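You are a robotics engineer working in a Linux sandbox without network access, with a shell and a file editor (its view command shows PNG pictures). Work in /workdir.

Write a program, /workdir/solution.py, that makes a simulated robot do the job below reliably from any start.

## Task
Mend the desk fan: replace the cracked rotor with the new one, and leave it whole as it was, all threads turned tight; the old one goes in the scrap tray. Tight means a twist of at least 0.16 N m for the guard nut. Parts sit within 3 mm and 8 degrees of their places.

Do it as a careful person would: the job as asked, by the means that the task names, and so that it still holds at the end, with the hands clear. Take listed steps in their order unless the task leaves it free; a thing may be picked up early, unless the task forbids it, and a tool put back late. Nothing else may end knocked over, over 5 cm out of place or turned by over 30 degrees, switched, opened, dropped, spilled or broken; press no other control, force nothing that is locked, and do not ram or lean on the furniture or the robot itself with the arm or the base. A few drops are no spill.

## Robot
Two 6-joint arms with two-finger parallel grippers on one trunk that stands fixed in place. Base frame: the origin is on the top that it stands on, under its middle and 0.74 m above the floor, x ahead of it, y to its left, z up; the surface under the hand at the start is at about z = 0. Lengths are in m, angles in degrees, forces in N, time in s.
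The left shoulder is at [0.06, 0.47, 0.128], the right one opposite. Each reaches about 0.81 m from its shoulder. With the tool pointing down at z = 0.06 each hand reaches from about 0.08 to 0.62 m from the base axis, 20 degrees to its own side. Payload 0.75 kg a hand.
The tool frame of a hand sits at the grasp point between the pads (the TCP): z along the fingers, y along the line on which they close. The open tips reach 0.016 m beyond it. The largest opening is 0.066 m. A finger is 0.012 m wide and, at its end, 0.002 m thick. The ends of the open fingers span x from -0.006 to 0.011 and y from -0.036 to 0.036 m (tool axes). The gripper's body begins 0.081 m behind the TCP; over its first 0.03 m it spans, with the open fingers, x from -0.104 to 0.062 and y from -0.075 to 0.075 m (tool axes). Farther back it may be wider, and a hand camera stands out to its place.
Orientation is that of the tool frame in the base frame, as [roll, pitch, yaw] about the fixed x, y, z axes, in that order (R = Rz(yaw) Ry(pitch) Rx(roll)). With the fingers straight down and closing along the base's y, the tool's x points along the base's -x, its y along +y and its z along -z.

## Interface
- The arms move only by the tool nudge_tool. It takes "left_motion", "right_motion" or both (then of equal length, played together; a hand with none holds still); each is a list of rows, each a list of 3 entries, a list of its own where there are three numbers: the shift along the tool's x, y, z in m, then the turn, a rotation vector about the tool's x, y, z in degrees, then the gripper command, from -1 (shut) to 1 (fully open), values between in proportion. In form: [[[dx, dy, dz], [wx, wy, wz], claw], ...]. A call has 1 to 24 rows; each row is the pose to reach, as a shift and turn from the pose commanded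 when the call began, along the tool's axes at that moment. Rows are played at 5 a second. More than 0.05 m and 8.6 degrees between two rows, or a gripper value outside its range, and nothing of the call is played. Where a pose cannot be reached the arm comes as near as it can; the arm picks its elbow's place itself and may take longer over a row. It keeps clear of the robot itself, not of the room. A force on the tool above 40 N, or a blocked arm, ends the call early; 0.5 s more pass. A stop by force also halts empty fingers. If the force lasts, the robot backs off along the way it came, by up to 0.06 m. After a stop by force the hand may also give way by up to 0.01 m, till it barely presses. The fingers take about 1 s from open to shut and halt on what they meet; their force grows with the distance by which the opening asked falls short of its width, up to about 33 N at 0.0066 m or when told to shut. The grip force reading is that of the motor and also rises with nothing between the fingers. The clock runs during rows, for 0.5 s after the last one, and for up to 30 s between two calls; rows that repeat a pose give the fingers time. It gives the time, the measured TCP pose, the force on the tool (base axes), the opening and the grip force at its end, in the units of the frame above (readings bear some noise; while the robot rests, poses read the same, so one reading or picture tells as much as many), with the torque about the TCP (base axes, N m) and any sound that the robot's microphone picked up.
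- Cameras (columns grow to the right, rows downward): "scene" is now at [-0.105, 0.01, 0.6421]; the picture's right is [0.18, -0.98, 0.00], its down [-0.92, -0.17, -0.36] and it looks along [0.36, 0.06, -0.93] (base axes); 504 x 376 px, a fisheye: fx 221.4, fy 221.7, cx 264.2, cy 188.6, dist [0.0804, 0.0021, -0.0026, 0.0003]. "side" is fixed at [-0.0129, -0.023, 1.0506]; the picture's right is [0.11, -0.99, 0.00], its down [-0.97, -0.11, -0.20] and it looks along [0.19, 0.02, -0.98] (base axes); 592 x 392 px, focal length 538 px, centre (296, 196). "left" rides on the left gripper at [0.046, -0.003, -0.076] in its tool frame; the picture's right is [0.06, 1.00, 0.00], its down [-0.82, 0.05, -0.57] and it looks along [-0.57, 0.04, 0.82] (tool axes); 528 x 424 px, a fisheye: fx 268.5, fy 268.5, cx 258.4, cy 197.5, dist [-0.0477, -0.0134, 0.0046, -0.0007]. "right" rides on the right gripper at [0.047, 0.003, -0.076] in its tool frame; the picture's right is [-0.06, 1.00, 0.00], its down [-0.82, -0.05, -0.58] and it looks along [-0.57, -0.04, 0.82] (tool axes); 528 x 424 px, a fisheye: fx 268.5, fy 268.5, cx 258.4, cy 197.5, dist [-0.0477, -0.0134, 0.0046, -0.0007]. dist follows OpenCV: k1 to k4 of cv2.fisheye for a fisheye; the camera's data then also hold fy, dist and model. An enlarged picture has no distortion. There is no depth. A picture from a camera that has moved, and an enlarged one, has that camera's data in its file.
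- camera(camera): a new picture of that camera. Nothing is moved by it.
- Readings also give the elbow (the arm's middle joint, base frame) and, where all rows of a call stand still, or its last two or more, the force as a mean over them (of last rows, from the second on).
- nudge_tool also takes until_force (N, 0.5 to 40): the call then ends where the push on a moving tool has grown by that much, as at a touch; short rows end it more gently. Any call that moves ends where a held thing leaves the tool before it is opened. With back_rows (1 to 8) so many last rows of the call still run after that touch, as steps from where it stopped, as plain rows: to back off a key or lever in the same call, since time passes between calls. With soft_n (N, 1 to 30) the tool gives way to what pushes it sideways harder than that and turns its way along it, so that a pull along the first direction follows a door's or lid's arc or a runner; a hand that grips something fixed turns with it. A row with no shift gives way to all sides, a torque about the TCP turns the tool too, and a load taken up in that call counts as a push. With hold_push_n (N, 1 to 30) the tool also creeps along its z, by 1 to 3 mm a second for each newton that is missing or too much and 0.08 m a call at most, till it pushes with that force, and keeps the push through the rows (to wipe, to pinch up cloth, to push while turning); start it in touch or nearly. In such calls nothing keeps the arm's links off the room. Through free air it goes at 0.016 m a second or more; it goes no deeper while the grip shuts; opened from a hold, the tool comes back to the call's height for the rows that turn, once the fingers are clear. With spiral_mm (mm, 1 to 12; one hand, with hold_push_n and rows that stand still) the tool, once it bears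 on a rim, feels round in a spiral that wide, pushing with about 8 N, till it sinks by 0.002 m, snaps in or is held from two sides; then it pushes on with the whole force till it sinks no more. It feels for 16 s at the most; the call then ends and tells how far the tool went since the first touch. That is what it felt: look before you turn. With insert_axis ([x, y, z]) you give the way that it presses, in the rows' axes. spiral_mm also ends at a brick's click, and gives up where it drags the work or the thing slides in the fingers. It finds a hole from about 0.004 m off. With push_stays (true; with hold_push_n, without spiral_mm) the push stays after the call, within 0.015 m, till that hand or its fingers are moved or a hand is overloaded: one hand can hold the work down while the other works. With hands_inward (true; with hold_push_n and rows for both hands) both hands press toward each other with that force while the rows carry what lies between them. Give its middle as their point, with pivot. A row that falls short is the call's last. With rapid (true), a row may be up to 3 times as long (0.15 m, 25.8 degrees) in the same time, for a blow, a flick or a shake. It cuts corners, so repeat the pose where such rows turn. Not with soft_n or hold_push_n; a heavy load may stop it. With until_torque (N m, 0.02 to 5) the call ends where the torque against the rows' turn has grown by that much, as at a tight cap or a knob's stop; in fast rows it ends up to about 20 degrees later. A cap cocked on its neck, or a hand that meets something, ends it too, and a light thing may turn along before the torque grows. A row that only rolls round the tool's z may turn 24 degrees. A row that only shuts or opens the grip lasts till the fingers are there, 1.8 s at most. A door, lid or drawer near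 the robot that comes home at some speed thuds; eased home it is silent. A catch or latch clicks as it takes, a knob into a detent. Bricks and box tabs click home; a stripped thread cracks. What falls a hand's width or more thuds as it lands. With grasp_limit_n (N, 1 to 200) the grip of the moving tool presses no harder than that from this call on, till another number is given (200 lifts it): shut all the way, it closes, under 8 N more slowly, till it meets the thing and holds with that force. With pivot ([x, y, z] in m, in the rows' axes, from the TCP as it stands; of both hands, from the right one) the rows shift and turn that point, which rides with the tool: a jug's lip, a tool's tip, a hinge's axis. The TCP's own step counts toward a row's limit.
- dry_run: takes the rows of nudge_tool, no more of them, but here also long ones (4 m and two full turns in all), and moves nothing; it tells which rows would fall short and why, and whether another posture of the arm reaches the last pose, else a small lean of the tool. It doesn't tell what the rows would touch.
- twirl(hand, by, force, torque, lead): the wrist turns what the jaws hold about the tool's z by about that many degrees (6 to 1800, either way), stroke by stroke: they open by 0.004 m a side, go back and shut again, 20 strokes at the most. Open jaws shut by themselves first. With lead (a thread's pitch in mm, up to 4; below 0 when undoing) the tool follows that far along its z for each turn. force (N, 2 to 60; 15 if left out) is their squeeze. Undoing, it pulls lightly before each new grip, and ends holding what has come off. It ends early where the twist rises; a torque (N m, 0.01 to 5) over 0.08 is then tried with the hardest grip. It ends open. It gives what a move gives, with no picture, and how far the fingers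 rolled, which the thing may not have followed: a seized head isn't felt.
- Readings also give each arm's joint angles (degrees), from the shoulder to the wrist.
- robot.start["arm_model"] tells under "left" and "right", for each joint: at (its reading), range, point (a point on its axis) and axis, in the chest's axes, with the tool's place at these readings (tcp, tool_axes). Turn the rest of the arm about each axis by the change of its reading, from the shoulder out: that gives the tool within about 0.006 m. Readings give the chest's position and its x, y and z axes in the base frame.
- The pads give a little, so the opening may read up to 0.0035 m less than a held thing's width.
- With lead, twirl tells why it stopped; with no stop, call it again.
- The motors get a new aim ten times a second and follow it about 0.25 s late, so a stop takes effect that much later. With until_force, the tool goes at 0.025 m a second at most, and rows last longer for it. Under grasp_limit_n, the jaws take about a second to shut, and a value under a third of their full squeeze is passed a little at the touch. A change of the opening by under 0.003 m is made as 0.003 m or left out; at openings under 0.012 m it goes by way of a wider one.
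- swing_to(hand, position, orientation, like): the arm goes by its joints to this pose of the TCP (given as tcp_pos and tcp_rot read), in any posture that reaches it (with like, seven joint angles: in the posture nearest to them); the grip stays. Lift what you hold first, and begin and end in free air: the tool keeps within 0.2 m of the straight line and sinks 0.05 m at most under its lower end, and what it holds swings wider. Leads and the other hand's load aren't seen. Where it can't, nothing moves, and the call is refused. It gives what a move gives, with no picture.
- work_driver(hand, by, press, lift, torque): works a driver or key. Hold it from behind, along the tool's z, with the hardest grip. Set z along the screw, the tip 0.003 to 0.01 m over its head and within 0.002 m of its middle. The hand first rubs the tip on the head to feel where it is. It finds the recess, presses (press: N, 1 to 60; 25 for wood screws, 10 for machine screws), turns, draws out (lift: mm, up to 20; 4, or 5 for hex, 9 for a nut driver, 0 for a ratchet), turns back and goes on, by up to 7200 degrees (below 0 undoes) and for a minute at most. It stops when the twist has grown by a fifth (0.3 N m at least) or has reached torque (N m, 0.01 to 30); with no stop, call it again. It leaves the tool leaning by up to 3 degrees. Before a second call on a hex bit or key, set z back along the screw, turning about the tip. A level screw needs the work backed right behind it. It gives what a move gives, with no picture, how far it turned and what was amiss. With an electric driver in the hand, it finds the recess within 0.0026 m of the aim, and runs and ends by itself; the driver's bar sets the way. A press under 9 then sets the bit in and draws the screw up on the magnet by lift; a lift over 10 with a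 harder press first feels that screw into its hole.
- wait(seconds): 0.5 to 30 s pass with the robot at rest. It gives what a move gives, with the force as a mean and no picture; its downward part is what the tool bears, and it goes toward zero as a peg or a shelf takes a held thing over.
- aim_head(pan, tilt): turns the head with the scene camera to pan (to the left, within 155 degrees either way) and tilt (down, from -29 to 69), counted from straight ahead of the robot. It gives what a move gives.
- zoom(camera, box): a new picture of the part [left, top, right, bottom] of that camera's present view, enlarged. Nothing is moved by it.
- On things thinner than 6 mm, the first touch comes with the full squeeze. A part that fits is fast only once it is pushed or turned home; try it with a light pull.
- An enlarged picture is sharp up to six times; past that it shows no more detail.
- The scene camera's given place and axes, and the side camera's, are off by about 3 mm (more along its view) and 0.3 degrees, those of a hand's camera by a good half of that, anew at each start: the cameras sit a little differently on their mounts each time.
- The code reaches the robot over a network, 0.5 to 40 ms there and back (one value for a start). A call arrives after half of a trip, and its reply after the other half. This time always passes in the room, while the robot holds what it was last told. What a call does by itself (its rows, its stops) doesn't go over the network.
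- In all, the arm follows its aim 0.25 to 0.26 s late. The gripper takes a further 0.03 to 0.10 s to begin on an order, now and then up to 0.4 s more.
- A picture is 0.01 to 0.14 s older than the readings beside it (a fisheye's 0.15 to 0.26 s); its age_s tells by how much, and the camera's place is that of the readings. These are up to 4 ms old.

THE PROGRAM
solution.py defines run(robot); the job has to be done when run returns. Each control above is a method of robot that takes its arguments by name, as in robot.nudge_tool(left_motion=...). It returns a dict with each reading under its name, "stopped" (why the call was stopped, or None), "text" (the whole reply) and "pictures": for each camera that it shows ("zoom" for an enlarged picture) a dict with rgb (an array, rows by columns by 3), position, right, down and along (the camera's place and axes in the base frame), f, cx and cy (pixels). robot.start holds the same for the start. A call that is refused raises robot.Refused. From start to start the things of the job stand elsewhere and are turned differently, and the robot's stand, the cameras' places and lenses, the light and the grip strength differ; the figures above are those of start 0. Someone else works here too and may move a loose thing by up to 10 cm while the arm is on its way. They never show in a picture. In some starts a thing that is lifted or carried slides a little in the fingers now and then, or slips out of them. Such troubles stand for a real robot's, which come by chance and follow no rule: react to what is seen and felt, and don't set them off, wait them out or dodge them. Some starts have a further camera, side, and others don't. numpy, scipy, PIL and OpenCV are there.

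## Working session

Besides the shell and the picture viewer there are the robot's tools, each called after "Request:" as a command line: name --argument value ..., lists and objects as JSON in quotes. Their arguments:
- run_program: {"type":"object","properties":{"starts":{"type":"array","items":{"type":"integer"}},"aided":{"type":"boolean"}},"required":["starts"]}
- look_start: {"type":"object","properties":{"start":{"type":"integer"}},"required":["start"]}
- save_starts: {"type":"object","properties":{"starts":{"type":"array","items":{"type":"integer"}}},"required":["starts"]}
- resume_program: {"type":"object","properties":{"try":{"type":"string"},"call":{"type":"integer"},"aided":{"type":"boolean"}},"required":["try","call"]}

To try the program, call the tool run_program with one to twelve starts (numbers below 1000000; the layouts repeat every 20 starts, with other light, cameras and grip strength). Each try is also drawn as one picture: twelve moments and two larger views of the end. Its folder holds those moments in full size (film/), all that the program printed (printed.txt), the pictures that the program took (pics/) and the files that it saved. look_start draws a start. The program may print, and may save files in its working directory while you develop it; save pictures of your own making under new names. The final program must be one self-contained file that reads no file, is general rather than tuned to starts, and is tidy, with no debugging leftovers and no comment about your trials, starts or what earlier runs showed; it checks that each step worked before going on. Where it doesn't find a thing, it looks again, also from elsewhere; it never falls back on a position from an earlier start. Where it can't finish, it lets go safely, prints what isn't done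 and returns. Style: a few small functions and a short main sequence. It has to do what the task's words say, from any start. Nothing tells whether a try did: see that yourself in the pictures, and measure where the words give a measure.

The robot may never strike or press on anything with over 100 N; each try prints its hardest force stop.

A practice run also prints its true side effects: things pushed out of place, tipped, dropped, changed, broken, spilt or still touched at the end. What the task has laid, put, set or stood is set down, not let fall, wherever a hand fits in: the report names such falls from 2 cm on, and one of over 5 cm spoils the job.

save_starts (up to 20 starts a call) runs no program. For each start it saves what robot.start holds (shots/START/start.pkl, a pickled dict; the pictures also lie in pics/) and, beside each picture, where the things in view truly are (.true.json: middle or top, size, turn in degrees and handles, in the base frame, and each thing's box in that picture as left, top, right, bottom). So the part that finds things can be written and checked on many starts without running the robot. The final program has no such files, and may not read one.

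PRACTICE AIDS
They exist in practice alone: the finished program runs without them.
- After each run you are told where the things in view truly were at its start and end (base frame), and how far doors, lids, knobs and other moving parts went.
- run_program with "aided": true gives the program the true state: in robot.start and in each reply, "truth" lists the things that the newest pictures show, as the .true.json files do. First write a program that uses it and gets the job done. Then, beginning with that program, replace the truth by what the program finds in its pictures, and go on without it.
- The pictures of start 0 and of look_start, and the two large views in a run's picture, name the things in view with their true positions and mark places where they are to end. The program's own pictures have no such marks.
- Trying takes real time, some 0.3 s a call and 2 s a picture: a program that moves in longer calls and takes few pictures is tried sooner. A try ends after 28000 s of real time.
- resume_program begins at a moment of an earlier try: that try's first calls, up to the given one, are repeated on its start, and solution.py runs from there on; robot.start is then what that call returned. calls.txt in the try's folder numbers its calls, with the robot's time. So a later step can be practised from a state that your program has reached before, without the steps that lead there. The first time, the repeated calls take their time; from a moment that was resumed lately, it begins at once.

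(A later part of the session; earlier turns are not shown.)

```bash
cd /workdir && cat src/5_steps.py && cat dev/mk.py dev/hooks.py dev/off.py dev/mont.py dev/lay.py
```

```text
# ---------------------------------------------------------------- Handling

def close_in(hand, part, T, goal, heights):
    """Brings the load, or the empty tool, down by these heights over goal, which is given in the part's frame.
    Gives the part's pose as measured on the way."""
    hand.travel(above(T @ goal, heights[0]))
    T = hand.measure(part, T, 0.022, 12, 0.01, 3)
    for height in heights[1:]:
        hand.settle(above(T @ goal, height), 0.0007 + height / 20)
        T = hand.measure(part, T)
    return T


def visit(bench, hand, goal, heights):
    """close_in on the fan, which also shows how the arm's readings lean."""
    fan = close_in(hand, bench.outline(), hand.upright(bench.fan), goal, heights)
    hand.tilt = turn(-UP * hand.heading(fan @ goal)) @ np.degrees(np.cross(UP, fan[:3, 2]))
    log('  tilt', hand.side, f1(hand.tilt), 'fan read - scene', f1(offset(fan, bench.fan) * K6))  #DEV
    return fan


def grasp_of(part, yaw, lean=0):
    """The tool's pose on a part, in that part's frame."""
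    return pose(UP * (part.grip - 0.016)) @ hand_down(yaw, lean) @ pose((-0.002, 0, -0.016))


def take(hand, part, T, grasp):
    hand.settle(T @ grasp)
    hand.shut(part.width)
    hand.load, hand.held = part, inv(hand.at) @ T


def pick_up(hand, part, T, lean=0):
    """Picks a part off the mat; the guard is taken across its lugs."""
    yaw = hand.heading(T) - bearing(T[:, 0])
    grasp = grasp_of(part, yaw + wrapped(90 - yaw, 180) if part is GUARD else yaw, lean)
    hand.spread(part.width + 0.022)
    hand.refuge = T
    take(hand, part, close_in(hand, part, hand.upright(T), grasp, (0.06, 0.02)), grasp)
    hand.lift(0.02)
    hand.check_load()


def set_down(hand, spot):
    """Stands the load at spot and sees that it rests there."""
    part, T = hand.load, hand.facing(hand.upright(spot))
    hand.travel(above(T, 0.05))
    hand.check_load()
    hand.settle(above(T, 0.012), 0.004)
    hand.touch_down(0.003)
    log('  down', f1(offset(hand.at @ hand.held, T) * K6), hand.force)  #DEV
    T = hand.at @ hand.held
    hand.relax()
    hand.release()
    return hand.measure(part, T, 0.01, 6)


def comes_off(hand, part, fan):
    """Pulls lightly on the nut in the hand; whether the fan stays behind."""
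    fan, start = hand.measure(part, fan), hand.at
    hand.lift(0.008)
    before, after = (inv(fan) @ start)[2, 3], (inv(hand.measure(part, fan, tilt=3)) @ hand.at)[2, 3]
    log('  gap', f1([before * 1000, after * 1000]), 'rise', f1([1000 * (hand.at[2, 3] - start[2, 3])]))  #DEV
    return after - before > 0.65 * (hand.at[2, 3] - start[2, 3])


def stroke(hand, degrees, rate=22, **options):
    """Takes the nut anew, with the wrist wound back, and turns it; above 0 does it up."""
    if hand.claw < -0.9:
        hand.spread(NUT.width + 0.013)
    hand.roll(-degrees / 2 - hand.wound)
    hand.shut(NUT.width)
    done = hand.roll(degrees, rate, PITCH, **options)
    log('  stroke', degrees, 'j7', hand.wound, 'twist %.2f' % hand.twist, f1(hand.at[:3, 3] * 1000), hand.opening, hand.force)  #DEV
    watch(hand)  #DEV
    return done


# ---------------------------------------------------------------- The steps

PITCH, THREAD = 0.001, 2180  # of the studs: m a turn, and degrees from free to tight
SEAT = -0.034  # the rotor's height in the fan's frame


def remove_nut(bench, x):
    hand = bench.right if x > 0 else bench.left
    if x in bench.on_fan:
        hand.refuge = bench.seen[x] = bench.free_spot(hand, 0.06)
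        grasp = pose((x, 0, NUT.grip)) @ hand_down(90)
        hand.spread(NUT.width + 0.02)
        fan = visit(bench, hand, grasp, (0.06, 0.025, 0.0))
        hand.settle(fan @ grasp)
        while bench.undone[x] + 285 < THREAD - 100:
            stroke(hand, -285)
            bench.undone[x] += 285
        bench.on_fan.remove(x)
        stroke(hand, -336)
        hand.load, hand.held = NUT, inv(hand.at) @ fan @ pose((x, 0, 0.006))
        if not comes_off(hand, bench.outline(), fan):
            hand.load = None
            bench.on_fan.add(x)
            raise Trouble('the nut is still on its thread')
        hand.lift(0.02)
        set_down(hand, hand.refuge)


def remove_guard(bench):
    hand = bench.nearer_hand(bench.fan)
    if 'guard' in bench.on_fan:
        hand.refuge = bench.seen['guard'] = above(bench.free_spot(hand, 0.11), GUARD.rest)
        grasp = grasp_of(GUARD, 90)
        hand.spread(GUARD.width + 0.022)
        take(hand, GUARD, visit(bench, hand, grasp, (0.06, 0.02)), grasp)
        bench.on_fan.remove('guard')
        hand.lift(0.03)
        set_down(hand, hand.refuge)


def pull_rotor(bench):
    """The right hand pinches the housing's wall and bears down while the left draws the rotor off its shaft."""
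    holder, puller = bench.right, bench.left
    wall = spin(-74) @ pose((0.0735, 0, -0.02)) @ hand_down(-90, 40) @ pose((0, 0, -0.016))
    holder.spread(0.045)
    fan = close_in(holder, HOUSING, holder.upright(bench.fan), wall, (0.06, 0.03))
    holder.spread(0.016)
    holder.settle(fan @ wall, 0.0015)
    holder.shut(0.004)
    hub = pose(UP * SEAT) @ spin(-74) @ grasp_of(OLD_ROTOR._replace(grip=0.03), 90, 20)
    puller.spread(OLD_ROTOR.width + 0.02)
    fan = visit(bench, puller, hub, (0.07, 0.03))
    rotor, quality = fit(puller.look(), OLD_ROTOR, fan @ pose(UP * SEAT), 0.002, 60, 0.001, 0.5)
    puller.settle(fan @ hub)
    puller.shut(OLD_ROTOR.width)
    start, held, hold, pull = puller.at, inv(puller.at) @ rotor, holder.aim, puller.aim
    for force in range(8, 60, 3):
        play({holder: [holder.pushing(hold, min(force + 4, 22))] * 2, puller: [puller.pushing(pull, -force)] * 2})
        log('  pull', force, f1(offset(puller.at, start) * K6), puller.force, '|', f1(offset(holder.at, hold) * K6), holder.force)  #DEV
        if puller.at[2, 3] > start[2, 3] + 0.02:
            break
    else:
        raise Trouble('the rotor does not come off')
    puller.load, puller.held = OLD_ROTOR, held
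    bench.on_fan.remove('cracked rotor')
    puller.lift(0.02)
    holder.relax()


def scrap_rotor(bench):
    hand = bench.left
    tray = bench.find(TRAY)
    hand.refuge = above(tray, 0.004)
    if 'cracked rotor' in bench.on_fan:
        pull_rotor(bench)
    hand.travel(hand.facing(above(tray, 0.15)))
    bench.right.release()
    bench.right.park()
    set_down(hand, above(bench.find(TRAY), 0.004))


def fit_rotor(bench):
    hand = bench.right
    pick_up(hand, NEW_ROTOR, bench.find(NEW_ROTOR), np.clip(150 * (hand.reach(bench.fan) - 0.5), 0, 20))
    seat = inv(bench.fan) @ hand.facing(bench.fan @ pose(UP * SEAT))
    fan = visit(bench, hand, seat, (0.065, 0.036, 0.024))
    hand.settle(above(fan @ seat, 0.022), 0.0006)
    hand.touch_down(0.012)
    start = hand.aim
    for force in range(4, 30, 3):
        hand.follow([hand.pushing(start, force)], 0.004)
        log('  press', force, f1(offset(hand.at @ hand.held, fan @ seat) * K6), hand.force)  #DEV
        if 'snap' in hand.heard:
            break
    fan = hand.measure(HOUSING, fan)
    log('  rel', f1(offset(inv(fan) @ hand.at @ hand.held, seat) * K6))  #DEV
    hand.relax()
    hand.release()


def fit_guard(bench):
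    hand = bench.nearer_hand(bench.fan)
    hand.spread(OPEN)
    fan = visit(bench, hand, grasp_of(GUARD, 90), (0.06, 0.02))
    hand.park()
    pick_up(hand, GUARD, bench.find(GUARD, bench.seen['guard']))
    fan = fan @ spin(180 * (hand.held[0, 1] < 0))
    hand.travel(above(fan, 0.05))
    for height in (0.03, 0.015, 0.015):
        view = hand.check_load()
        hand.settle(above(fan, height), 0.0005 + height / 100)
    fit(hand.check_load(), HOUSING, fan, 0.006, 0, 0.002, 1)  #DEV
    hand.touch_down(0.006)
    hand.check_load()
    log('  rel', f1(offset(hand.at @ hand.held, fan) * K6), hand.force)  #DEV
    hand.relax()
    hand.release()
    bench.on_fan.add('guard')
    log('  rel', f1(offset(hand.measure(GUARD, fan), fan) * K6))  #DEV


def fit_nut(bench, x):
    hand = bench.right if x > 0 else bench.left
    pick_up(hand, NUT, bench.find(NUT, bench.seen[x]))
    stud = pose((x, 0, 0.006))
    across = hand.heading(bench.fan @ stud) - bearing(bench.fan[:, 1])
    fan = visit(bench, hand, inv(bench.fan) @ hand.facing(bench.fan @ stud, across), (0.06, 0.03, 0.015))
    stud = inv(fan) @ hand.facing(fan @ stud, -166)
    hand.roll(-166 - hand.wound)
    for height in (0.015, 0.007):
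        hand.settle(above(fan @ stud, height), 0.0006)
        fan = hand.measure(bench.outline(), fan, rise=0.0005, tilt=0.3)
    hand.settle(above(fan @ stud, 0.006), 0.0005)
    hand.touch_down(0.002)
    hand.follow([hand.pushing(hand.aim, 2)], 0.003)
    fan = hand.measure(bench.outline(), fan, rise=0.0005, tilt=0.3)
    log('  rel', f1(offset(hand.at @ hand.held, fan @ stud) * K6), hand.force)  #DEV
    hand.roll(166 - hand.wound, 10, PITCH)
    log('  rel', f1(offset(hand.at @ hand.held, fan @ stud) * K6), hand.force, hand.twist)  #DEV
    hand.relax()
    hand.load, hand.held = None, np.eye(4)
    bench.on_fan.add(x)
    for _ in range(9):
        if not stroke(hand, 280, 12, until_torque=0.14):
            break
    for _ in range(20):
        hand.roll(2)
        log('  tighten', hand.wound, 'twist %.2f' % hand.twist)  #DEV
        if hand.twist > 0.27:
            break
    hand.release()
    hand.measure(bench.outline(), fan)


STEPS = (('taking the right nut off', remove_nut, STUD), ('taking the left nut off', remove_nut, -STUD),
         ('taking the guard off', remove_guard), ('scrapping the cracked rotor', scrap_rotor),
         ('fitting the new rotor', fit_rotor), ('fitting the guard', fit_guard),
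         ('doing up the right nut', fit_nut, STUD), ('doing up the left nut', fit_nut, -STUD))


def run(robot):
    bench = Bench(robot)
    first = restore(bench)  #DEV
    for done, (name, step, *details) in enumerate(STEPS):
        if done < first: continue  #DEV
        snapshot(bench, done, name)  #DEV
        for hand in bench.hands:
            hand.park()
        bench.find_fan()
        step(bench, *details)
    for hand in bench.hands:
        hand.park()
"""mk.py [final | RUN STEP] [stop=N]: builds solution.py"""
import sys, glob, re, pickle
args = [a for a in sys.argv[1:] if '=' not in a]; opts = [a for a in sys.argv[1:] if '=' in a]
text = '\n\n'.join(open(f).read() for f in sorted(glob.glob('/workdir/src/*.py')))
if args == ['final']:
    text = ''.join(l for l in text.splitlines(True) if not l.rstrip().endswith('#DEV'))
else:
    text += '\n\n' + open('/workdir/dev/hooks.py').read()
    if args:
        run = glob.glob(f'/workdir/runs/{args[0]}_*')[0].split('/')[-1]
        text += f'RESUME = {run!r}, {args[1]}\n'
        print('resume', run, 'call', pickle.load(open(f'/workdir/runs/{run}/state{args[1]}.pkl', 'rb'))[0])
    for o in opts: text += o + '\n'
compile(text, 'solution.py', 'exec')
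open('/workdir/solution.py', 'w').write(text)
DEBUG = {}
K6 = np.array([1000, 1000, 1000, 1, 1, 1])
np.set_printoptions(precision=4, suppress=True, linewidth=200)
FITS = []
QUIET = False
TAPE = None
RESUME = None
STOP_AT = 99
def f1(x): return '[' + ' '.join('%.1f' % v for v in x) + ']'
def log(*a):
    if not QUIET: print('%4d %4.0f' % (TAPE.n, TAPE.time) if TAPE else '', *a, **({'file': TAPE.log, 'flush': True} if TAPE and TAPE.live else {}))
def overlay(view, dbg, text):
    im = np.clip(view.rgb, 0, 255).astype(np.uint8)
    im = cv2.resize(im, None, fx=2, fy=2, interpolation=cv2.INTER_CUBIC)
    if 'uv' in dbg:
        for uv, n, s, m, st in zip(dbg['uv'], dbg['n'], dbg['shift'], dbg['miss'], dbg['strength']):
            q = (uv + n * (s - m) + .5) * 2 - .5
            cv2.circle(im, (int(round(q[0])), int(round(q[1]))), 2, (0, 255, 0) if abs(m) < 1 and st > .25 else (255, 0, 0), -1)
    cv2.putText(im, text, (5, 30), 0, 1, (255, 0, 255), 2)
    return im
def log_fit(view, part, guess, fits, spread):
    import os
    T, q = max(fits, key=lambda f: f[1].sum()); q = q.mean(); DEBUG.clear()
    refine(view, T, part.edges, spread, T, (2,))
    n = TAPE.n if TAPE else 0
    if TAPE and TAPE.live:
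        os.makedirs('fits', exist_ok=True)
        cv2.imwrite('fits/%04d_%s.jpg' % (n, part.name.replace(' ', '')), overlay(view, DEBUG, '%d %s %.2f' % (n, part.name, q))[..., ::-1])
    else:
        FITS.append((n, part, view, dict(DEBUG), guess, T, q))
    true = ''
    names = {'fan': 'desk fan', 'guard': 'fan guard', 'nut': 'guard nut'}
    c = [t for t in (TAPE.truth if TAPE else []) if t['name'] == names.get(part.name, part.name) and 'centre' in t]
    if c:
        t = min(c, key=lambda t: norm(np.array(t['centre']) - T[:3, 3]))
        true = 'TRUE %s y%s t%s' % (f1(np.array(t['centre']) * 1000), t.get('yaw'), t.get('tilt'))
    log('  fit', part.name, view.hand.side[0] if view.hand else 'S', 'q %.2f' % q, 'n', len(DEBUG.get('uv', [])), 'd', f1(offset(T, guess) * K6), 'sd', f1(DEBUG.get('sd', np.zeros(6)) * K6), 'at', f1(T[:3, 3] * 1000), 'y%.0f t%.1f' % (bearing(T[:, 0]), tilt_of(T)), true)
PLAIN = ('left_', 'right_', 'chest', 'head', 'time_s', 'left joints', 'right joints', 'stops so far')
def packed(reply):
    r = dict(reply)
    r['pictures'] = {k: dict(p, rgb=cv2.imencode('.png', np.ascontiguousarray(p['rgb']))[1]) for k, p in (reply.get('pictures') or {}).items()}
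    return r
def unpacked(r):
    return dict(r, pictures={k: dict(p, rgb=cv2.imdecode(p['rgb'], 1)) for k, p in r['pictures'].items()})
class Tape:
    live = True
    def __init__(self, robot):
        import pickle
        self.robot, self.Refused, self.n, self.time, self.truth = robot, robot.Refused, 0, 0, []
        self.file, self.log = open('tape.pkl', 'wb'), open('log.txt', 'w')
        self.start = robot.start
        if RESUME:
            self.start = unpacked(pickle.load(open(f'/workdir/runs/{RESUME[0]}/tape.pkl', 'rb')))
        pickle.dump(packed(self.start), self.file)
    def __getattr__(self, name):
        import pickle
        def call(**kw):
            reply = getattr(self.robot, name)(**kw)
            self.n += 1; self.time = reply.get('time_s') or self.time
            if reply.get('pictures'): self.truth = reply.get('truth') or []
            pickle.dump((self.n, name, kw, packed(reply)), self.file); self.file.flush()
            extra = [l for l in reply['text'].split('\n') if l and not l.startswith(PLAIN)]
            if extra and name not in ('camera', 'zoom'): log('  !!', name, extra)
            return reply
        return call
WATCH = False
def watch(hand):
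    if WATCH:
        TAPE.camera(camera=hand.side)
        log('    true', [(t['name'][-3:], t['centre'], t['yaw'], t['tilt']) for t in TAPE.truth if 'centre' in t and t['name'] in ('desk fan', 'guard nut') and norm(np.array(t['centre']) - hand.at[:3, 3]) < (.05 if 'nut' in t['name'] else 1)])
KEEP = ('robot', 'other', 'hands', 'left', 'right', 'load')
def snapshot(bench, done, name):
    import pickle
    if done >= STOP_AT: raise SystemExit
    log('==== step', done, name)
    if TAPE.live: pickle.dump((TAPE.n, [{k: v for k, v in vars(o).items() if k not in KEEP} for o in (bench, *bench.hands)]), open(f'state{done}.pkl', 'wb'))
def restore(bench):
    import pickle
    if not RESUME: return 0
    TAPE.n, states = pickle.load(open(f'/workdir/runs/{RESUME[0]}/state{RESUME[1]}.pkl', 'rb'))
    for o, s in zip((bench, *bench.hands), states): vars(o).update(s)
    return RESUME[1]
_run = run
def run(robot):
    global TAPE
    TAPE = Tape(robot)
    try:
        _run(TAPE)
    except SystemExit:
        pass
    except Exception:
        import traceback; log(traceback.format_exc()); print('CRASH', TAPE.n, traceback.format_exc().strip().split('\n')[-1][:200])
        for c in ('scene', 'left', 'right'): TAPE.camera(camera=c)
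import sys, pickle, glob, re, json, time, os; sys.path.insert(0,'/workdir/dev')
for f in sorted(glob.glob('/workdir/src/*.py')) + ['/workdir/dev/hooks.py']: exec(compile(open(f).read(), f, 'exec'))
from util import load; from draw import *
def start(i): return pickle.load(open(f'/workdir/shots/{i}/start.pkl','rb'))
def things(i): return json.load(open(glob.glob(f'/workdir/shots/{i}/pics/*scene.true.json')[0]))['things']
def tape(run):
    f = open(glob.glob(f'/workdir/runs/{run}/tape.pkl')[0], 'rb'); out = {0: ('start', {}, pickle.load(f))}
    while True:
        try: n, name, kw, r = pickle.load(f)
        except EOFError: return out
        out[n] = name, kw, r
def pic(t, n): return list(unpacked(t[n][2])['pictures'].values())[0]
def true(t, n, name): return [x for x in t[n][2].get('truth', []) if x['name'] == name and 'centre' in x]
import sys
from PIL import Image, ImageDraw
def mont(files, out, cols=3, scale=1.0):
    ims=[Image.open(f).convert('RGB') for f in files]
    ims=[i.resize((int(i.width*scale),int(i.height*scale)),Image.LANCZOS) for i in ims]
    w=max(i.width for i in ims); h=max(i.height for i in ims)
    W=Image.new('RGB',(w*min(cols,len(ims)),h*((len(ims)+cols-1)//cols)))
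    for k,(i,f) in enumerate(zip(ims,files)):
        ImageDraw.Draw(i).text((3,3),'/'.join(f.split('/')[-3:]).replace('/pics',''),fill=(255,0,255))
        W.paste(i,(w*(k%cols),h*(k//cols)))
    W.save(out)
if __name__=='__main__':
    mont(sys.argv[4:],sys.argv[1],int(sys.argv[2]),float(sys.argv[3]))
import json,glob,numpy as np
for i in range(20):
    t=json.load(open(glob.glob(f'shots/{i}/pics/*scene.true.json')[0]))['things']
    g=lambda n:[x for x in t if x['name']==n and 'centre' in x]
    f=g('desk fan')[0]; l=g('leaflet')[0]; r=g('new rotor')[0]; tr=g('scrap tray')[0]
    a=np.radians(l['yaw']); n=np.array([-np.sin(a),np.cos(a)]); d=np.array(l['centre'][:2])-f['centre'][:2]
    c=np.array(f['centre'][:2])
    print(i,'fan',f['centre'][:2],f['yaw'],'dL %.2f dR %.2f'%(np.linalg.norm(c-[.06,.47]),np.linalg.norm(c-[.06,-.47])),'leaf',l['centre'][:2],l['yaw'],'n %.3f side %.3f'%(d@n,d@[np.cos(a),np.sin(a)]),'rotor',r['centre'][:2],'d %.2f sh %.2f'%(np.linalg.norm(c-r['centre'][:2]),np.linalg.norm(np.array([.06,-.47])-r['centre'][:2])),'tray',tr['centre'][:2],tr['yaw'],'d %.2f'%np.linalg.norm(c-tr['centre'][:2]))
```

```bash
cd /workdir && ls runs runs/032_start1 && cat runs/032_start1/printed.txt | tail -150 && python3 dev/lay.py
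```

```text
runs:
002_start0
003_start1
004_start1
005_start1
006_start1
007_start3
008_start1
009_start1
010_start1
011_start1
012_start1
013_start1
014_start1
015_start1
016_start1
017_start1
018_start1
019_start1
020_start1
021_start1
022_start1
023_start1
024_start1
025_start1
026_start1
027_start1
028_start1
029_start1
030_start1
031_start1
032_start0
032_start1
032_start19
032_start5

runs/032_start1:
calls.txt
film
film.png
fits
pics
printed.txt
solution.py
state0.pkl
state1.pkl
state2.pkl
state3.pkl
tape.pkl
   0    0 left camera error [-0.4 1.3 -1.4] q 0.98
   0    0 right camera error [1.5 -0.7 1.1] q 0.84
   0    0 ==== step 0 taking the right nut off
   5   11   fit fan S q 0.85 n 316 d [20.7 -8.6 -0.9 0.2 0.1 -37.2] sd [0.5 0.1 0.7 0.2 0.2 0.1] at [293.7 1.4 98.1] y-127 t0.2 TRUE [292.0 1.0 53.0] y-127.0 t0
   7   16   spot [153.0 -113.0 0.0] margin 0.010
  11   24   fit fan r q 0.91 n 201 d [-11.5 5.6 -0.8 0.5 1.1 3.4] sd [0.2 0.1 0.5 0.4 0.3 0.1] at [282.1 6.9 98.2] y-124 t1.2 TRUE [292.0 1.0 53.0] y-127.0 t0
  13   29   settle 2 [1.2 0.5 -0.3 0.1 0.0 -0.1] bias [-0.1 1.3 -5.0 -0.5 0.5 0.1]
  14   29   fit fan r q 0.84 n 140 d [1.3 0.1 0.2 0.2 0.2 -0.5] sd [0.2 0.1 0.3 0.4 0.5 0.2] at [283.4 7.1 98.4] y-124 t1.5 TRUE [292.0 1.0 53.0] y-127.0 t0
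  15   31   settle 1 [-0.2 -0.1 -1.0 -0.1 0.0 -0.1] bias [-0.2 1.2 -5.7 -0.6 0.5 -0.0]
  16   31   fit fan r q 0.82 n 110 d [1.1 -0.4 0.2 0.5 0.2 -0.2] sd [0.2 0.1 0.5 0.4 0.6 0.1] at [284.5 6.7 98.6] y-124 t2.0 TRUE [292.0 1.0 53.0] y-127.0 t0
  16   31   tilt right [1.9 -0.5 0.0] fan read - scene [-9.2 5.3 -0.4 1.2 1.5 2.8]
  17   34   settle 1 [0.5 -0.2 0.5 -0.2 -0.1 -0.1] bias [0.2 1.1 -5.3 -0.7 0.4 -0.1]
  20   39   stroke -285 j7 -141.4 twist -0.12 [235.2 -69.0 119.5] 0.024 [-2.1 -5.4  2.4]
  21   39     true [('fan', [0.292, 0.001, 0.053], -127.0, 0), ('nut', [0.237, -0.071, 0.107], 157.0, 0)]
  25   48   stroke -285 j7 -142.0 twist -0.04 [236.1 -68.6 118.3] 0.0244 [-2.3 -8.8 -0.2]
  26   48     true [('fan', [0.29, 0.002, 0.053], -126.0, 0), ('nut', [0.237, -0.071, 0.108], 78.0, 0)]
  30   57   stroke -285 j7 -141.9 twist 0.02 [236.4 -69.6 118.4] 0.024 [ -5.5 -14.8   0. ]
  31   57     true [('fan', [0.288, 0.003, 0.053], -124.0, 0), ('nut', [0.238, -0.072, 0.109], 3.0, 0)]
  35   66   stroke -285 j7 -142.1 twist -0.05 [236.9 -68.3 119.2] 0.024 [ 0.6 -0.6  1.3]
  36   66     true [('fan', [0.285, 0.005, 0.053], -122.0, 1), ('nut', [0.237, -0.071, 0.109], -75.0, 1)]
  40   74   stroke -285 j7 -141.8 twist -0.06 [236.0 -68.9 119.3] 0.0244 [2.7 0.9 1. ]
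  41   74     true [('fan', [0.283, 0.007, 0.053], -121.0, 0), ('nut', [0.237, -0.071, 0.11], -149.0, 0)]
  45   83   stroke -285 j7 -142.1 twist -0.01 [235.1 -68.4 120.0] 0.024 [1.1 3.4 6. ]
  46   83     true [('fan', [0.282, 0.008, 0.053], -120.0, 0), ('nut', [0.237, -0.07, 0.111], 133.0, 0)]
  50   92   stroke -285 j7 -142.0 twist -0.06 [235.7 -69.3 120.5] 0.0248 [-1.4 -4.6 -0.3]
  51   92     true [('fan', [0.279, 0.008, 0.053], -118.0, 0), ('nut', [0.237, -0.071, 0.112], 57.0, 0)]
  55  102   stroke -336 j7 -167.9 twist -0.07 [235.4 -67.5 122.3] 0.024 [ 0.2 -3.2  0.3]
  56  102     true [('fan', [0.278, 0.01, 0.053], -117.0, 0), ('nut', [0.237, -0.07, 0.113], 32.0, 2)]
  57  102   fit nut r q 1.00 n 22 d [0.2 -0.1 0.7 -0.0 0.0 0.0] sd [0.3 0.3 0.5 0.1 0.1 0.1] at [234.9 -67.5 105.1] y-124 t1.7 TRUE [237.0 -70.0 114.0] y32.0 t2
  57  102   fit fan r q 0.93 n 82 d [-13.9 8.9 -0.1 -0.3 -0.0 7.0] sd [0.4 0.3 0.6 0.7 0.9 0.5] at [270.5 15.5 98.5] y-117 t1.8 TRUE [278.0 10.0 53.0] y-117.0 t0
  60  104   fit nut r q 1.00 n 22 d [-0.0 0.0 0.0 -0.0 0.0 0.0] sd [0.3 0.3 0.5 0.1 0.1 0.1] at [235.1 -67.1 115.7] y-124 t2.5 TRUE [237.0 -70.0 124.0] y33.0 t2
  60  104   fit fan r q 0.90 n 89 d [0.6 -0.2 0.6 -0.3 -0.7 -0.0] sd [0.8 0.4 1.1 1.1 1.7 4.0] at [271.1 15.4 99.1] y-117 t1.0 TRUE [278.0 10.0 53.0] y-117.0 t0
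  60  104   gap [23.9 33.8] rise [10.6]
  64  113   fit nut r q 1.00 n 22 d [-0.0 0.2 0.1 0.0 -0.0 -0.0] sd [0.3 0.4 0.5 0.1 0.1 0.1] at [155.3 -111.1 55.2] y78 t1.9 TRUE [158.0 -112.0 64.0] y-125.0 t2
  66  118   settle 2 [0.2 0.0 1.9 0.2 0.0 0.3] bias [-1.6 -1.5 -5.5 -0.8 0.6 0.0]
  68  119     sink [2.8] [-1.4  2.4  6.1]
  69  120     sink [3.0] [-0.6  2.   4.5]
  70  121     sink [3.6] [-0.5  0.3  6.6]
  71  122     sink [0.3] [-1.7 -3.4 15.4]
  71  122   down [0.3 -0.3 -1.2 -0.2 -0.0 -0.3] [-1.7 -3.4 15.4]
  76  127   fit nut r q 0.96 n 45 d [-0.2 0.3 1.3 -0.0 -0.0 -0.0] sd [0.1 0.3 0.6 0.1 0.1 0.1] at [153.0 -113.0 0.1] y78 t1.9 TRUE [155.0 -114.0 8.0] y-125.0 t0
  76  127 ==== step 1 taking the left nut off
  82  136   fit fan S q 0.85 n 280 d [23.5 4.8 -0.8 0.1 0.2 -27.0] sd [0.4 0.1 0.6 0.2 0.2 0.2] at [280.0 10.3 98.2] y-117 t0.2 TRUE [278.0 10.0 53.0] y-117.0 t0
  84  140   spot [144.0 130.0 0.0] margin 0.011
  87  146   fit fan l q 0.88 n 177 d [-5.1 -6.6 4.4 -2.1 1.3 2.4] sd [0.1 0.2 0.4 0.3 0.5 0.1] at [274.9 3.7 103.4] y-115 t2.5 TRUE [278.0 10.0 53.0] y-117.0 t0
  89  151   settle 2 [0.2 -1.1 -0.8 0.1 0.1 -0.3] bias [-1.0 -0.1 -4.8 0.5 0.4 -0.0]
  90  151   fit fan l q 0.81 n 142 d [1.3 1.7 0.6 0.0 0.3 0.4] sd [0.2 0.1 0.3 0.3 0.6 0.2] at [276.2 5.4 104.0] y-114 t2.6 TRUE [278.0 10.0 53.0] y-117.0 t0
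  91  153   settle 1 [0.1 0.0 -1.7 0.1 0.2 0.1] bias [-1.0 -0.1 -6.0 0.5 0.5 0.1]
  92  153   fit fan l q 0.81 n 113 d [1.3 1.1 0.2 0.2 0.7 0.2] sd [0.2 0.1 0.5 0.4 0.5 0.2] at [277.4 6.5 104.2] y-114 t3.0 TRUE [278.0 10.0 53.0] y-117.0 t0
  92  153   tilt left [-3.0 -0.4 0.0] fan read - scene [-2.5 -3.8 5.2 -1.9 2.3 3.1]
  97  164   settle 5 [0.3 0.0 0.6 -0.1 0.0 -0.1] bias [-0.9 -1.0 -4.7 0.4 0.5 -0.0]
 100  171   stroke -285 j7 -141.9 twist -0.07 [315.4 90.6 119.0] 0.0244 [-8.7 15.7 -0.6]
 101  171     true [('fan', [0.278, 0.01, 0.053], -117.0, 0), ('nut', [0.318, 0.091, 0.107], 165.0, 0)]
 105  179   stroke -285 j7 -141.9 twist -0.05 [315.7 89.1 119.9] 0.0248 [2.  0.3 3.4]
 106  179     true [('fan', [0.278, 0.01, 0.053], -117.0, 0), ('nut', [0.318, 0.091, 0.108], 90.0, 0)]
 110  188   stroke -285 j7 -141.7 twist -0.06 [315.8 90.5 119.8] 0.0244 [ 4.5 -3.4  9.5]
 111  188     true [('fan', [0.278, 0.011, 0.053], -117.0, 0), ('nut', [0.318, 0.091, 0.109], 12.0, 0)]
 115  197   stroke -285 j7 -142.2 twist -0.11 [315.9 90.5 120.1] 0.0248 [-2.1  6.1  2.4]
 116  197     true [('fan', [0.278, 0.01, 0.053], -117.0, 0), ('nut', [0.319, 0.091, 0.11], -63.0, 0)]
 120  206   stroke -285 j7 -142.2 twist -0.08 [316.1 90.7 121.0] 0.0244 [0.7 1.7 2.6]
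 121  206     true [('fan', [0.279, 0.01, 0.053], -116.0, 0), ('nut', [0.319, 0.091, 0.11], -140.0, 0)]
 125  215   stroke -285 j7 -141.9 twist -0.04 [315.6 91.0 119.9] 0.0248 [-4.9  9.1  0.6]
 126  215     true [('fan', [0.279, 0.011, 0.053], -116.0, 0), ('nut', [0.318, 0.091, 0.111], 145.0, 0)]
 130  224   stroke -285 j7 -141.8 twist -0.08 [316.1 90.7 120.5] 0.0244 [-3.2  6.4 -0.1]
 131  224     true [('fan', [0.279, 0.01, 0.053], -116.0, 0), ('nut', [0.319, 0.091, 0.112], 70.0, 0)]
 135  233   stroke -336 j7 -167.7 twist -0.02 [314.6 91.3 121.2] 0.0248 [-6.4 11.5 -1. ]
 136  233     true [('fan', [0.279, 0.011, 0.053], -116.0, 0), ('nut', [0.318, 0.092, 0.113], 44.0, 3)]
 137  233   fit nut l q 1.00 n 24 d [0.7 0.0 1.1 -0.0 -0.0 0.0] sd [0.3 0.3 0.5 0.1 0.1 0.1] at [314.0 89.6 107.5] y-113 t3.0 TRUE [318.0 92.0 113.0] y44.0 t3
 137  233   fit fan l q 0.84 n 75 d [4.0 -0.6 -0.4 -0.1 -0.1 0.2] sd [0.4 0.4 1.2 0.7 0.8 4.0] at [281.5 5.9 103.8] y-114 t3.0 TRUE [279.0 11.0 53.0] y-116.0 t0
 140  236   fit nut l q 1.00 n 24 d [-0.1 0.0 -0.1 -0.0 -0.0 0.0] sd [0.2 0.3 0.5 0.1 0.1 0.1] at [314.5 87.4 117.9] y-113 t3.9 TRUE [318.0 90.0 124.0] y44.0 t1
 140  236   fit fan l q 0.87 n 87 d [-2.9 0.5 0.8 -0.2 -0.3 1.0] sd [0.4 0.5 1.9 0.8 1.4 0.2] at [278.6 6.4 104.5] y-113 t2.9 TRUE [279.0 11.0 53.0] y-116.0 t0
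 140  236   gap [22.1 32.0] rise [10.5]
 144  245   fit nut l q 1.00 n 23 d [0.0 -0.3 -0.5 0.0 0.0 -0.0] sd [0.2 0.3 0.5 0.1 0.1 0.1] at [145.9 126.3 57.8] y57 t2.4 TRUE [152.0 127.0 64.0] y-147.0 t2
 145  247   settle 1 [-1.3 2.9 -0.2 0.3 0.3 0.1] bias [-1.8 1.1 -4.8 0.7 0.7 0.1]
 147  249     sink [3.3] [ 0.3 -2.   6.2]
 148  250     sink [3.3] [ 0.3 -3.3  5.2]
 149  251     sink [0.4] [-2.6  1.8 14.7]
 149  251   down [1.6 -2.2 3.0 -0.2 -0.3 -0.0] [-2.6  1.8 14.7]
 154  256   fit nut l q 0.91 n 47 d [-3.0 -1.9 -1.0 0.0 -0.0 -0.0] sd [0.1 0.3 0.5 0.1 0.1 0.1] at [142.5 126.0 2.1] y57 t2.8 TRUE [148.0 128.0 8.0] y-150.0 t0
 154  256 ==== step 2 taking the guard off
 160  265   fit fan S q 0.82 n 246 d [25.9 5.5 -0.6 0.1 0.1 -26.0] sd [0.5 0.1 0.7 0.2 0.2 0.2] at [280.9 11.0 98.4] y-116 t0.1 TRUE [279.0 11.0 53.0] y-116.0 t0
 162  268   spot [30.0 190.0 0.0] margin 0.011
 165  274   fit fan l q 0.93 n 178 d [-8.3 -4.0 1.5 -0.3 -0.4 2.1] sd [0.2 0.3 0.2 0.4 0.3 0.1] at [272.6 7.0 100.5] y-114 t2.9 TRUE [279.0 11.0 53.0] y-116.0 t0
 168  281   settle 3 [0.4 0.2 -1.2 0.3 0.2 -0.0] bias [0.2 0.3 -3.5 0.3 0.5 0.2]
 169  281   fit fan l q 0.93 n 166 d [1.1 1.9 -0.6 0.2 0.1 0.4] sd [0.1 0.2 0.1 0.2 0.2 0.1] at [273.7 8.9 99.9] y-113 t2.9 TRUE [279.0 11.0 53.0] y-116.0 t0
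 169  281   tilt left [-2.8 -0.8 0.0] fan read - scene [-7.2 -2.2 0.9 -1.8 2.2 2.5]
 171  285   settle 2 [-0.5 0.3 -0.2 -0.0 -0.1 -0.2] bias [-0.4 0.6 -5.1 0.4 0.5 -0.0]
 176  294   fit guard l q 0.95 n 126 d [0.5 -1.1 0.1 -0.2 -0.0 0.2] sd [0.2 0.1 0.1 0.2 0.2 0.1] at [30.5 189.2 58.1] y174 t2.1 TRUE [38.0 190.0 62.0] y170.0 t0
 177  297   settle 1 [-0.6 1.8 2.3 0.3 0.1 0.3] bias [-0.9 1.8 -3.5 0.6 0.5 0.1]
 179  298     sink [2.9] [ 0.5 -2.1  6.5]
 180  299     sink [3.0] [-0.6 -2.1  8.7]
 181  300     sink [0.3] [-1.6 -2.6 10.8]
 181  300   down [1.6 -2.5 1.4 -0.6 -0.2 -0.2] [-1.6 -2.6 10.8]
 186  305   fit guard l q 0.93 n 150 d [-1.0 -0.5 -0.5 0.3 -0.7 -0.3] sd [0.2 0.1 0.1 0.2 0.2 0.1] at [30.6 187.1 4.9] y173 t2.1 TRUE [38.0 188.0 9.0] y169.0 t0
 186  305 ==== step 3 scrapping the cracked rotor
 192  315   fit fan S q 1.00 n 202 d [-46.0 -4.9 -2.9 0.1 -0.2 -26.0] sd [0.5 0.1 0.7 0.2 0.2 0.2] at [282.5 11.1 96.1] y-116 t0.2 TRUE [279.0 11.0 53.0] y-116.0 t0
 195  319   fit scrap tray S q 0.76 n 80 d [0.8 2.1 -7.5 -0.5 -0.2 -15.5] sd [0.8 0.7 1.3 0.3 0.3 0.2] at [267.8 331.6 -7.5] y-106 t0.5 TRUE [260.0 326.0 15.0] y-105.0 t0
 199  326   fit fan r q 0.93 n 143 d [-1.0 3.0 1.4 -1.0 -3.3 2.2] sd [0.2 1.1 0.5 0.3 0.4 0.4] at [281.5 14.2 100.4] y-114 t1.7 TRUE [279.0 11.0 53.0] y-116.0 t0
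 201  331   settle 2 [1.7 -0.2 -0.5 0.0 -0.1 -0.3] bias [0.0 0.5 -6.4 -0.6 0.5 -0.1]
 202  331   fit fan r q 0.87 n 90 d [-0.7 -0.9 0.2 -0.0 0.0 -0.0] sd [0.2 1.3 0.5 0.3 0.3 4.0] at [280.8 13.3 100.6] y-114 t1.7 TRUE [279.0 11.0 53.0] y-116.0 t0
 204  335   settle 1 [-0.5 -0.2 -1.5 -0.2 0.0 0.0] bias [-0.4 0.4 -7.4 -0.7 0.5 -0.1]
 208  342   fit fan l q 0.62 n 152 d [-3.5 -17.5 0.2 -1.8 0.8 -7.6] sd [0.4 0.5 0.6 0.6 0.5 0.4] at [279.0 -6.4 99.2] y-124 t4.6 TRUE [280.0 1.0 53.0] y-124.0 t0
 210  347   settle 2 [0.2 -1.1 -1.0 -0.1 -0.0 0.0] bias [-0.8 -0.6 -4.6 0.2 0.4 0.1]
 211  347   fit fan l q 0.89 n 137 d [-1.5 6.0 1.8 2.0 -1.1 2.4] sd [0.2 0.3 0.1 0.2 0.2 0.2] at [277.5 -0.4 101.0] y-121 t2.5 TRUE [280.0 1.0 53.0] y-124.0 t0
 211  347   tilt left [-2.4 -0.4 0.0] fan read - scene [-5.0 -11.5 2.0 -1.5 2.0 -5.3]
 212  347   fit cracked rotor l q 0.80 n 94 d [0.1 -1.3 1.8 -0.5 -0.5 -10.2] sd [0.1 0.2 0.2 0.3 0.3 0.2] at [276.4 -2.5 68.7] y-131 t2.4 TRUE [278.0 0.0 78.0] y-124.0 t0
 218  360   settle 5 [-0.4 -0.2 -3.8 0.2 -0.0 -0.3] bias [-2.2 1.2 -16.0 1.8 1.0 -0.2]
 220  362   pull 8 [0.0 -0.1 0.2 0.0 -0.0 -0.1] [ 4.6 -3.3  8.8] | [2.4 -0.2 7.6 0.6 -0.3 -0.4] [ -3.1 -12.2  19. ]
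 221  363   pull 11 [-0.2 -0.1 0.2 0.1 -0.1 0.1] [-1.8 11.6 -1.6] | [2.3 -0.2 7.6 0.6 -0.1 -0.4] [-2.4 -9.8 28.1]
 222  364   pull 14 [-0.5 -0.1 0.5 0.2 -0.3 -0.0] [-4.6 11.6 -5.9] | [2.1 0.0 7.5 0.6 0.0 -0.5] [ -3.6 -16.7  28.8]
 223  365   pull 17 [-0.7 -0.3 0.5 0.2 -0.3 -0.1] [ -5.1  12.8 -10.6] | [1.9 -0.1 7.3 0.5 0.0 -0.5] [ -3.7 -15.3  34.7]
 224  366   pull 20 [-0.9 -0.4 0.7 0.2 -0.3 -0.2] [ -9.4  18.6 -17.1] | [1.7 0.0 6.5 0.3 0.1 -0.5] [ -6.6 -18.2  33.7]
 225  367   pull 23 [-1.0 -0.5 0.9 0.2 -0.3 -0.3] [ -3.3  10.6 -15.7] | [1.7 0.0 6.3 0.3 0.1 -0.5] [ -3.5 -15.9  35.7]
 226  368   pull 26 [-1.9 -1.1 1.5 0.1 -0.5 -1.0] [ -8.7  15.4 -20. ] | [1.1 0.4 5.9 0.3 0.2 -0.5] [ -4.2 -14.5  34.5]
 227  369   !! nudge_tool ['heard: pop']
 227  369   pull 29 [0.3 -11.5 24.7 -3.3 -0.9 0.3] [ 1.2 -0.3 -6.4] | [2.6 -0.6 3.2 -0.0 0.4 -0.7] [ -2.5 -12.   34.9]
 230  373   !! nudge_tool ['stopped in row 3 (left hand): the force on the tool passed its limit at 40 N (the readings are from after the stop) (hand on the other arm); the commanded pose is now the measured one']
Traceback (most recent call last):
  File "solution.py", line 971, in run
    _run(TAPE)
    ~~~~^^^^^^
  File "solution.py", line 879, in run
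    step(bench, *details)
    ~~~~^^^^^^^^^^^^^^^^^
  File "solution.py", line 784, in scrap_rotor
    pull_rotor(bench)
    ~~~~~~~~~~^^^^^^^
  File "solution.py", line 775, in pull_rotor
    puller.lift(0.02)
    ~~~~~~~~~~~^^^^^^
  File "solution.py", line 506, in lift
    self.follow([self.raised(self.aim, np.degrees((missing + 0.003) / self.reach(self.at)))], 0.008)
    ~~~~~~~~~~~^^^^^^^^^^^^^^^^^^^^^^^^^^^^^^^^^^^^^^^^^^^^^^^^^^^^^^^^^^^^^^^^^^^^^^^^^^^^^^^^^^^^^
  File "solution.py", line 458, in follow
    play({self: [T for A, B in zip([self.aim] + poses, poses) for T in between(A, B, step)] + poses[-1:]})
    ~~~~^^^^^^^^^^^^^^^^^^^^^^^^^^^^^^^^^^^^^^^^^^^^^^^^^^^^^^^^^^^^^^^^^^^^^^^^^^^^^^^^^^^^^^^^^^^^^^^^^^
  File "solution.py", line 381, in play
    raise Trouble(stopped)
<run_path>.Trouble: stopped in row 3 (left hand): the force on the tool passed its limit at 40 N (the readings are from after the stop) (hand on the other arm); the commanded pose is now the measured one

0 fan [0.182, -0.021] -96.0 dL 0.51 dR 0.47 leaf [0.475, 0.102] -76.0 n 0.314 side -0.048 rotor [0.123, -0.294] d 0.28 sh 0.19 tray [0.172, 0.269] -82.0 d 0.29
1 fan [0.292, 0.001] -127.0 dL 0.52 dR 0.53 leaf [0.596, 0.017] -92.0 n 0.303 side -0.027 rotor [0.252, -0.238] d 0.24 sh 0.30 tray [0.26, 0.326] -105.0 d 0.33
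2 fan [0.278, -0.084] -112.0 dL 0.60 dR 0.44 leaf [0.529, -0.003] -91.0 n 0.250 side -0.085 rotor [0.443, -0.346] d 0.31 sh 0.40 tray [0.21, 0.25] -99.0 d 0.34
3 fan [0.201, -0.033] -74.0 dL 0.52 dR 0.46 leaf [0.51, 0.028] -97.0 n 0.299 side -0.098 rotor [0.147, -0.27] d 0.24 sh 0.22 tray [0.199, 0.239] -123.0 d 0.27
4 fan [0.343, -0.041] -76.0 dL 0.58 dR 0.51 leaf [0.587, -0.12] -93.0 n 0.248 side 0.066 rotor [0.203, -0.321] d 0.31 sh 0.21 tray [0.194, 0.219] -109.0 d 0.30
5 fan [0.368, -0.021] -95.0 dL 0.58 dR 0.54 leaf [0.606, -0.013] -94.0 n 0.237 side -0.025 rotor [0.352, -0.235] d 0.21 sh 0.37 tray [0.219, 0.24] -83.0 d 0.30
6 fan [0.274, -0.044] -140.0 dL 0.56 dR 0.48 leaf [0.553, 0.049] -87.0 n 0.283 side -0.078 rotor [0.306, -0.29] d 0.25 sh 0.30 tray [0.237, 0.246] -123.0 d 0.29
7 fan [0.301, -0.021] -90.0 dL 0.55 dR 0.51 leaf [0.511, -0.151] -88.0 n 0.205 side 0.137 rotor [0.3, -0.237] d 0.22 sh 0.33 tray [0.286, 0.254] -111.0 d 0.28
8 fan [0.206, 0.027] -97.0 dL 0.47 dR 0.52 leaf [0.524, -0.015] -96.0 n 0.321 side 0.009 rotor [0.168, -0.251] d 0.28 sh 0.24 tray [0.265, 0.325] -94.0 d 0.30
9 fan [0.308, -0.007] -62.0 dL 0.54 dR 0.53 leaf [0.586, 0.089] -96.0 n 0.266 side -0.125 rotor [0.284, -0.256] d 0.25 sh 0.31 tray [0.227, 0.279] -98.0 d 0.30
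10 fan [0.324, 0.072] -89.0 dL 0.48 dR 0.60 leaf [0.554, 0.089] -87.0 n 0.231 side -0.005 rotor [0.262, -0.215] d 0.29 sh 0.33 tray [0.272, 0.305] -85.0 d 0.24
11 fan [0.236, -0.013] -46.0 dL 0.51 dR 0.49 leaf [0.535, 0.104] -97.0 n 0.283 side -0.153 rotor [0.419, -0.299] d 0.34 sh 0.40 tray [0.163, 0.232] -88.0 d 0.26
12 fan [0.282, -0.047] -74.0 dL 0.56 dR 0.48 leaf [0.52, 0.004] -91.0 n 0.237 side -0.055 rotor [0.276, -0.275] d 0.23 sh 0.29 tray [0.193, 0.225] -80.0 d 0.29
13 fan [0.315, -0.054] -105.0 dL 0.58 dR 0.49 leaf [0.562, -0.047] -90.0 n 0.247 side -0.007 rotor [0.146, -0.257] d 0.26 sh 0.23 tray [0.29, 0.213] -99.0 d 0.27
14 fan [0.367, 0.022] -110.0 dL 0.54 dR 0.58 leaf [0.622, 0.042] -90.0 n 0.255 side -0.020 rotor [0.346, -0.275] d 0.30 sh 0.35 tray [0.347, 0.262] -91.0 d 0.24
15 fan [0.303, -0.092] -102.0 dL 0.61 dR 0.45 leaf [0.572, -0.091] -82.0 n 0.267 side 0.036 rotor [0.198, -0.312] d 0.24 sh 0.21 tray [0.211, 0.193] -122.0 d 0.30
16 fan [0.345, 0.054] -59.0 dL 0.50 dR 0.60 leaf [0.614, 0.083] -87.0 n 0.270 side -0.015 rotor [0.367, -0.19] d 0.24 sh 0.42 tray [0.32, 0.318] -80.0 d 0.27
17 fan [0.318, -0.048] -87.0 dL 0.58 dR 0.49 leaf [0.563, -0.071] -88.0 n 0.244 side 0.032 rotor [0.217, -0.305] d 0.28 sh 0.23 tray [0.162, 0.221] -120.0 d 0.31
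18 fan [0.28, -0.03] -104.0 dL 0.55 dR 0.49 leaf [0.546, -0.013] -87.0 n 0.267 side -0.003 rotor [0.323, -0.251] d 0.23 sh 0.34 tray [0.148, 0.232] -117.0 d 0.29
19 fan [0.203, -0.065] -51.0 dL 0.55 dR 0.43 leaf [0.6, -0.002] -90.0 n 0.397 side -0.063 rotor [0.396, -0.297] d 0.30 sh 0.38 tray [0.279, 0.252] -107.0 d 0.33
```

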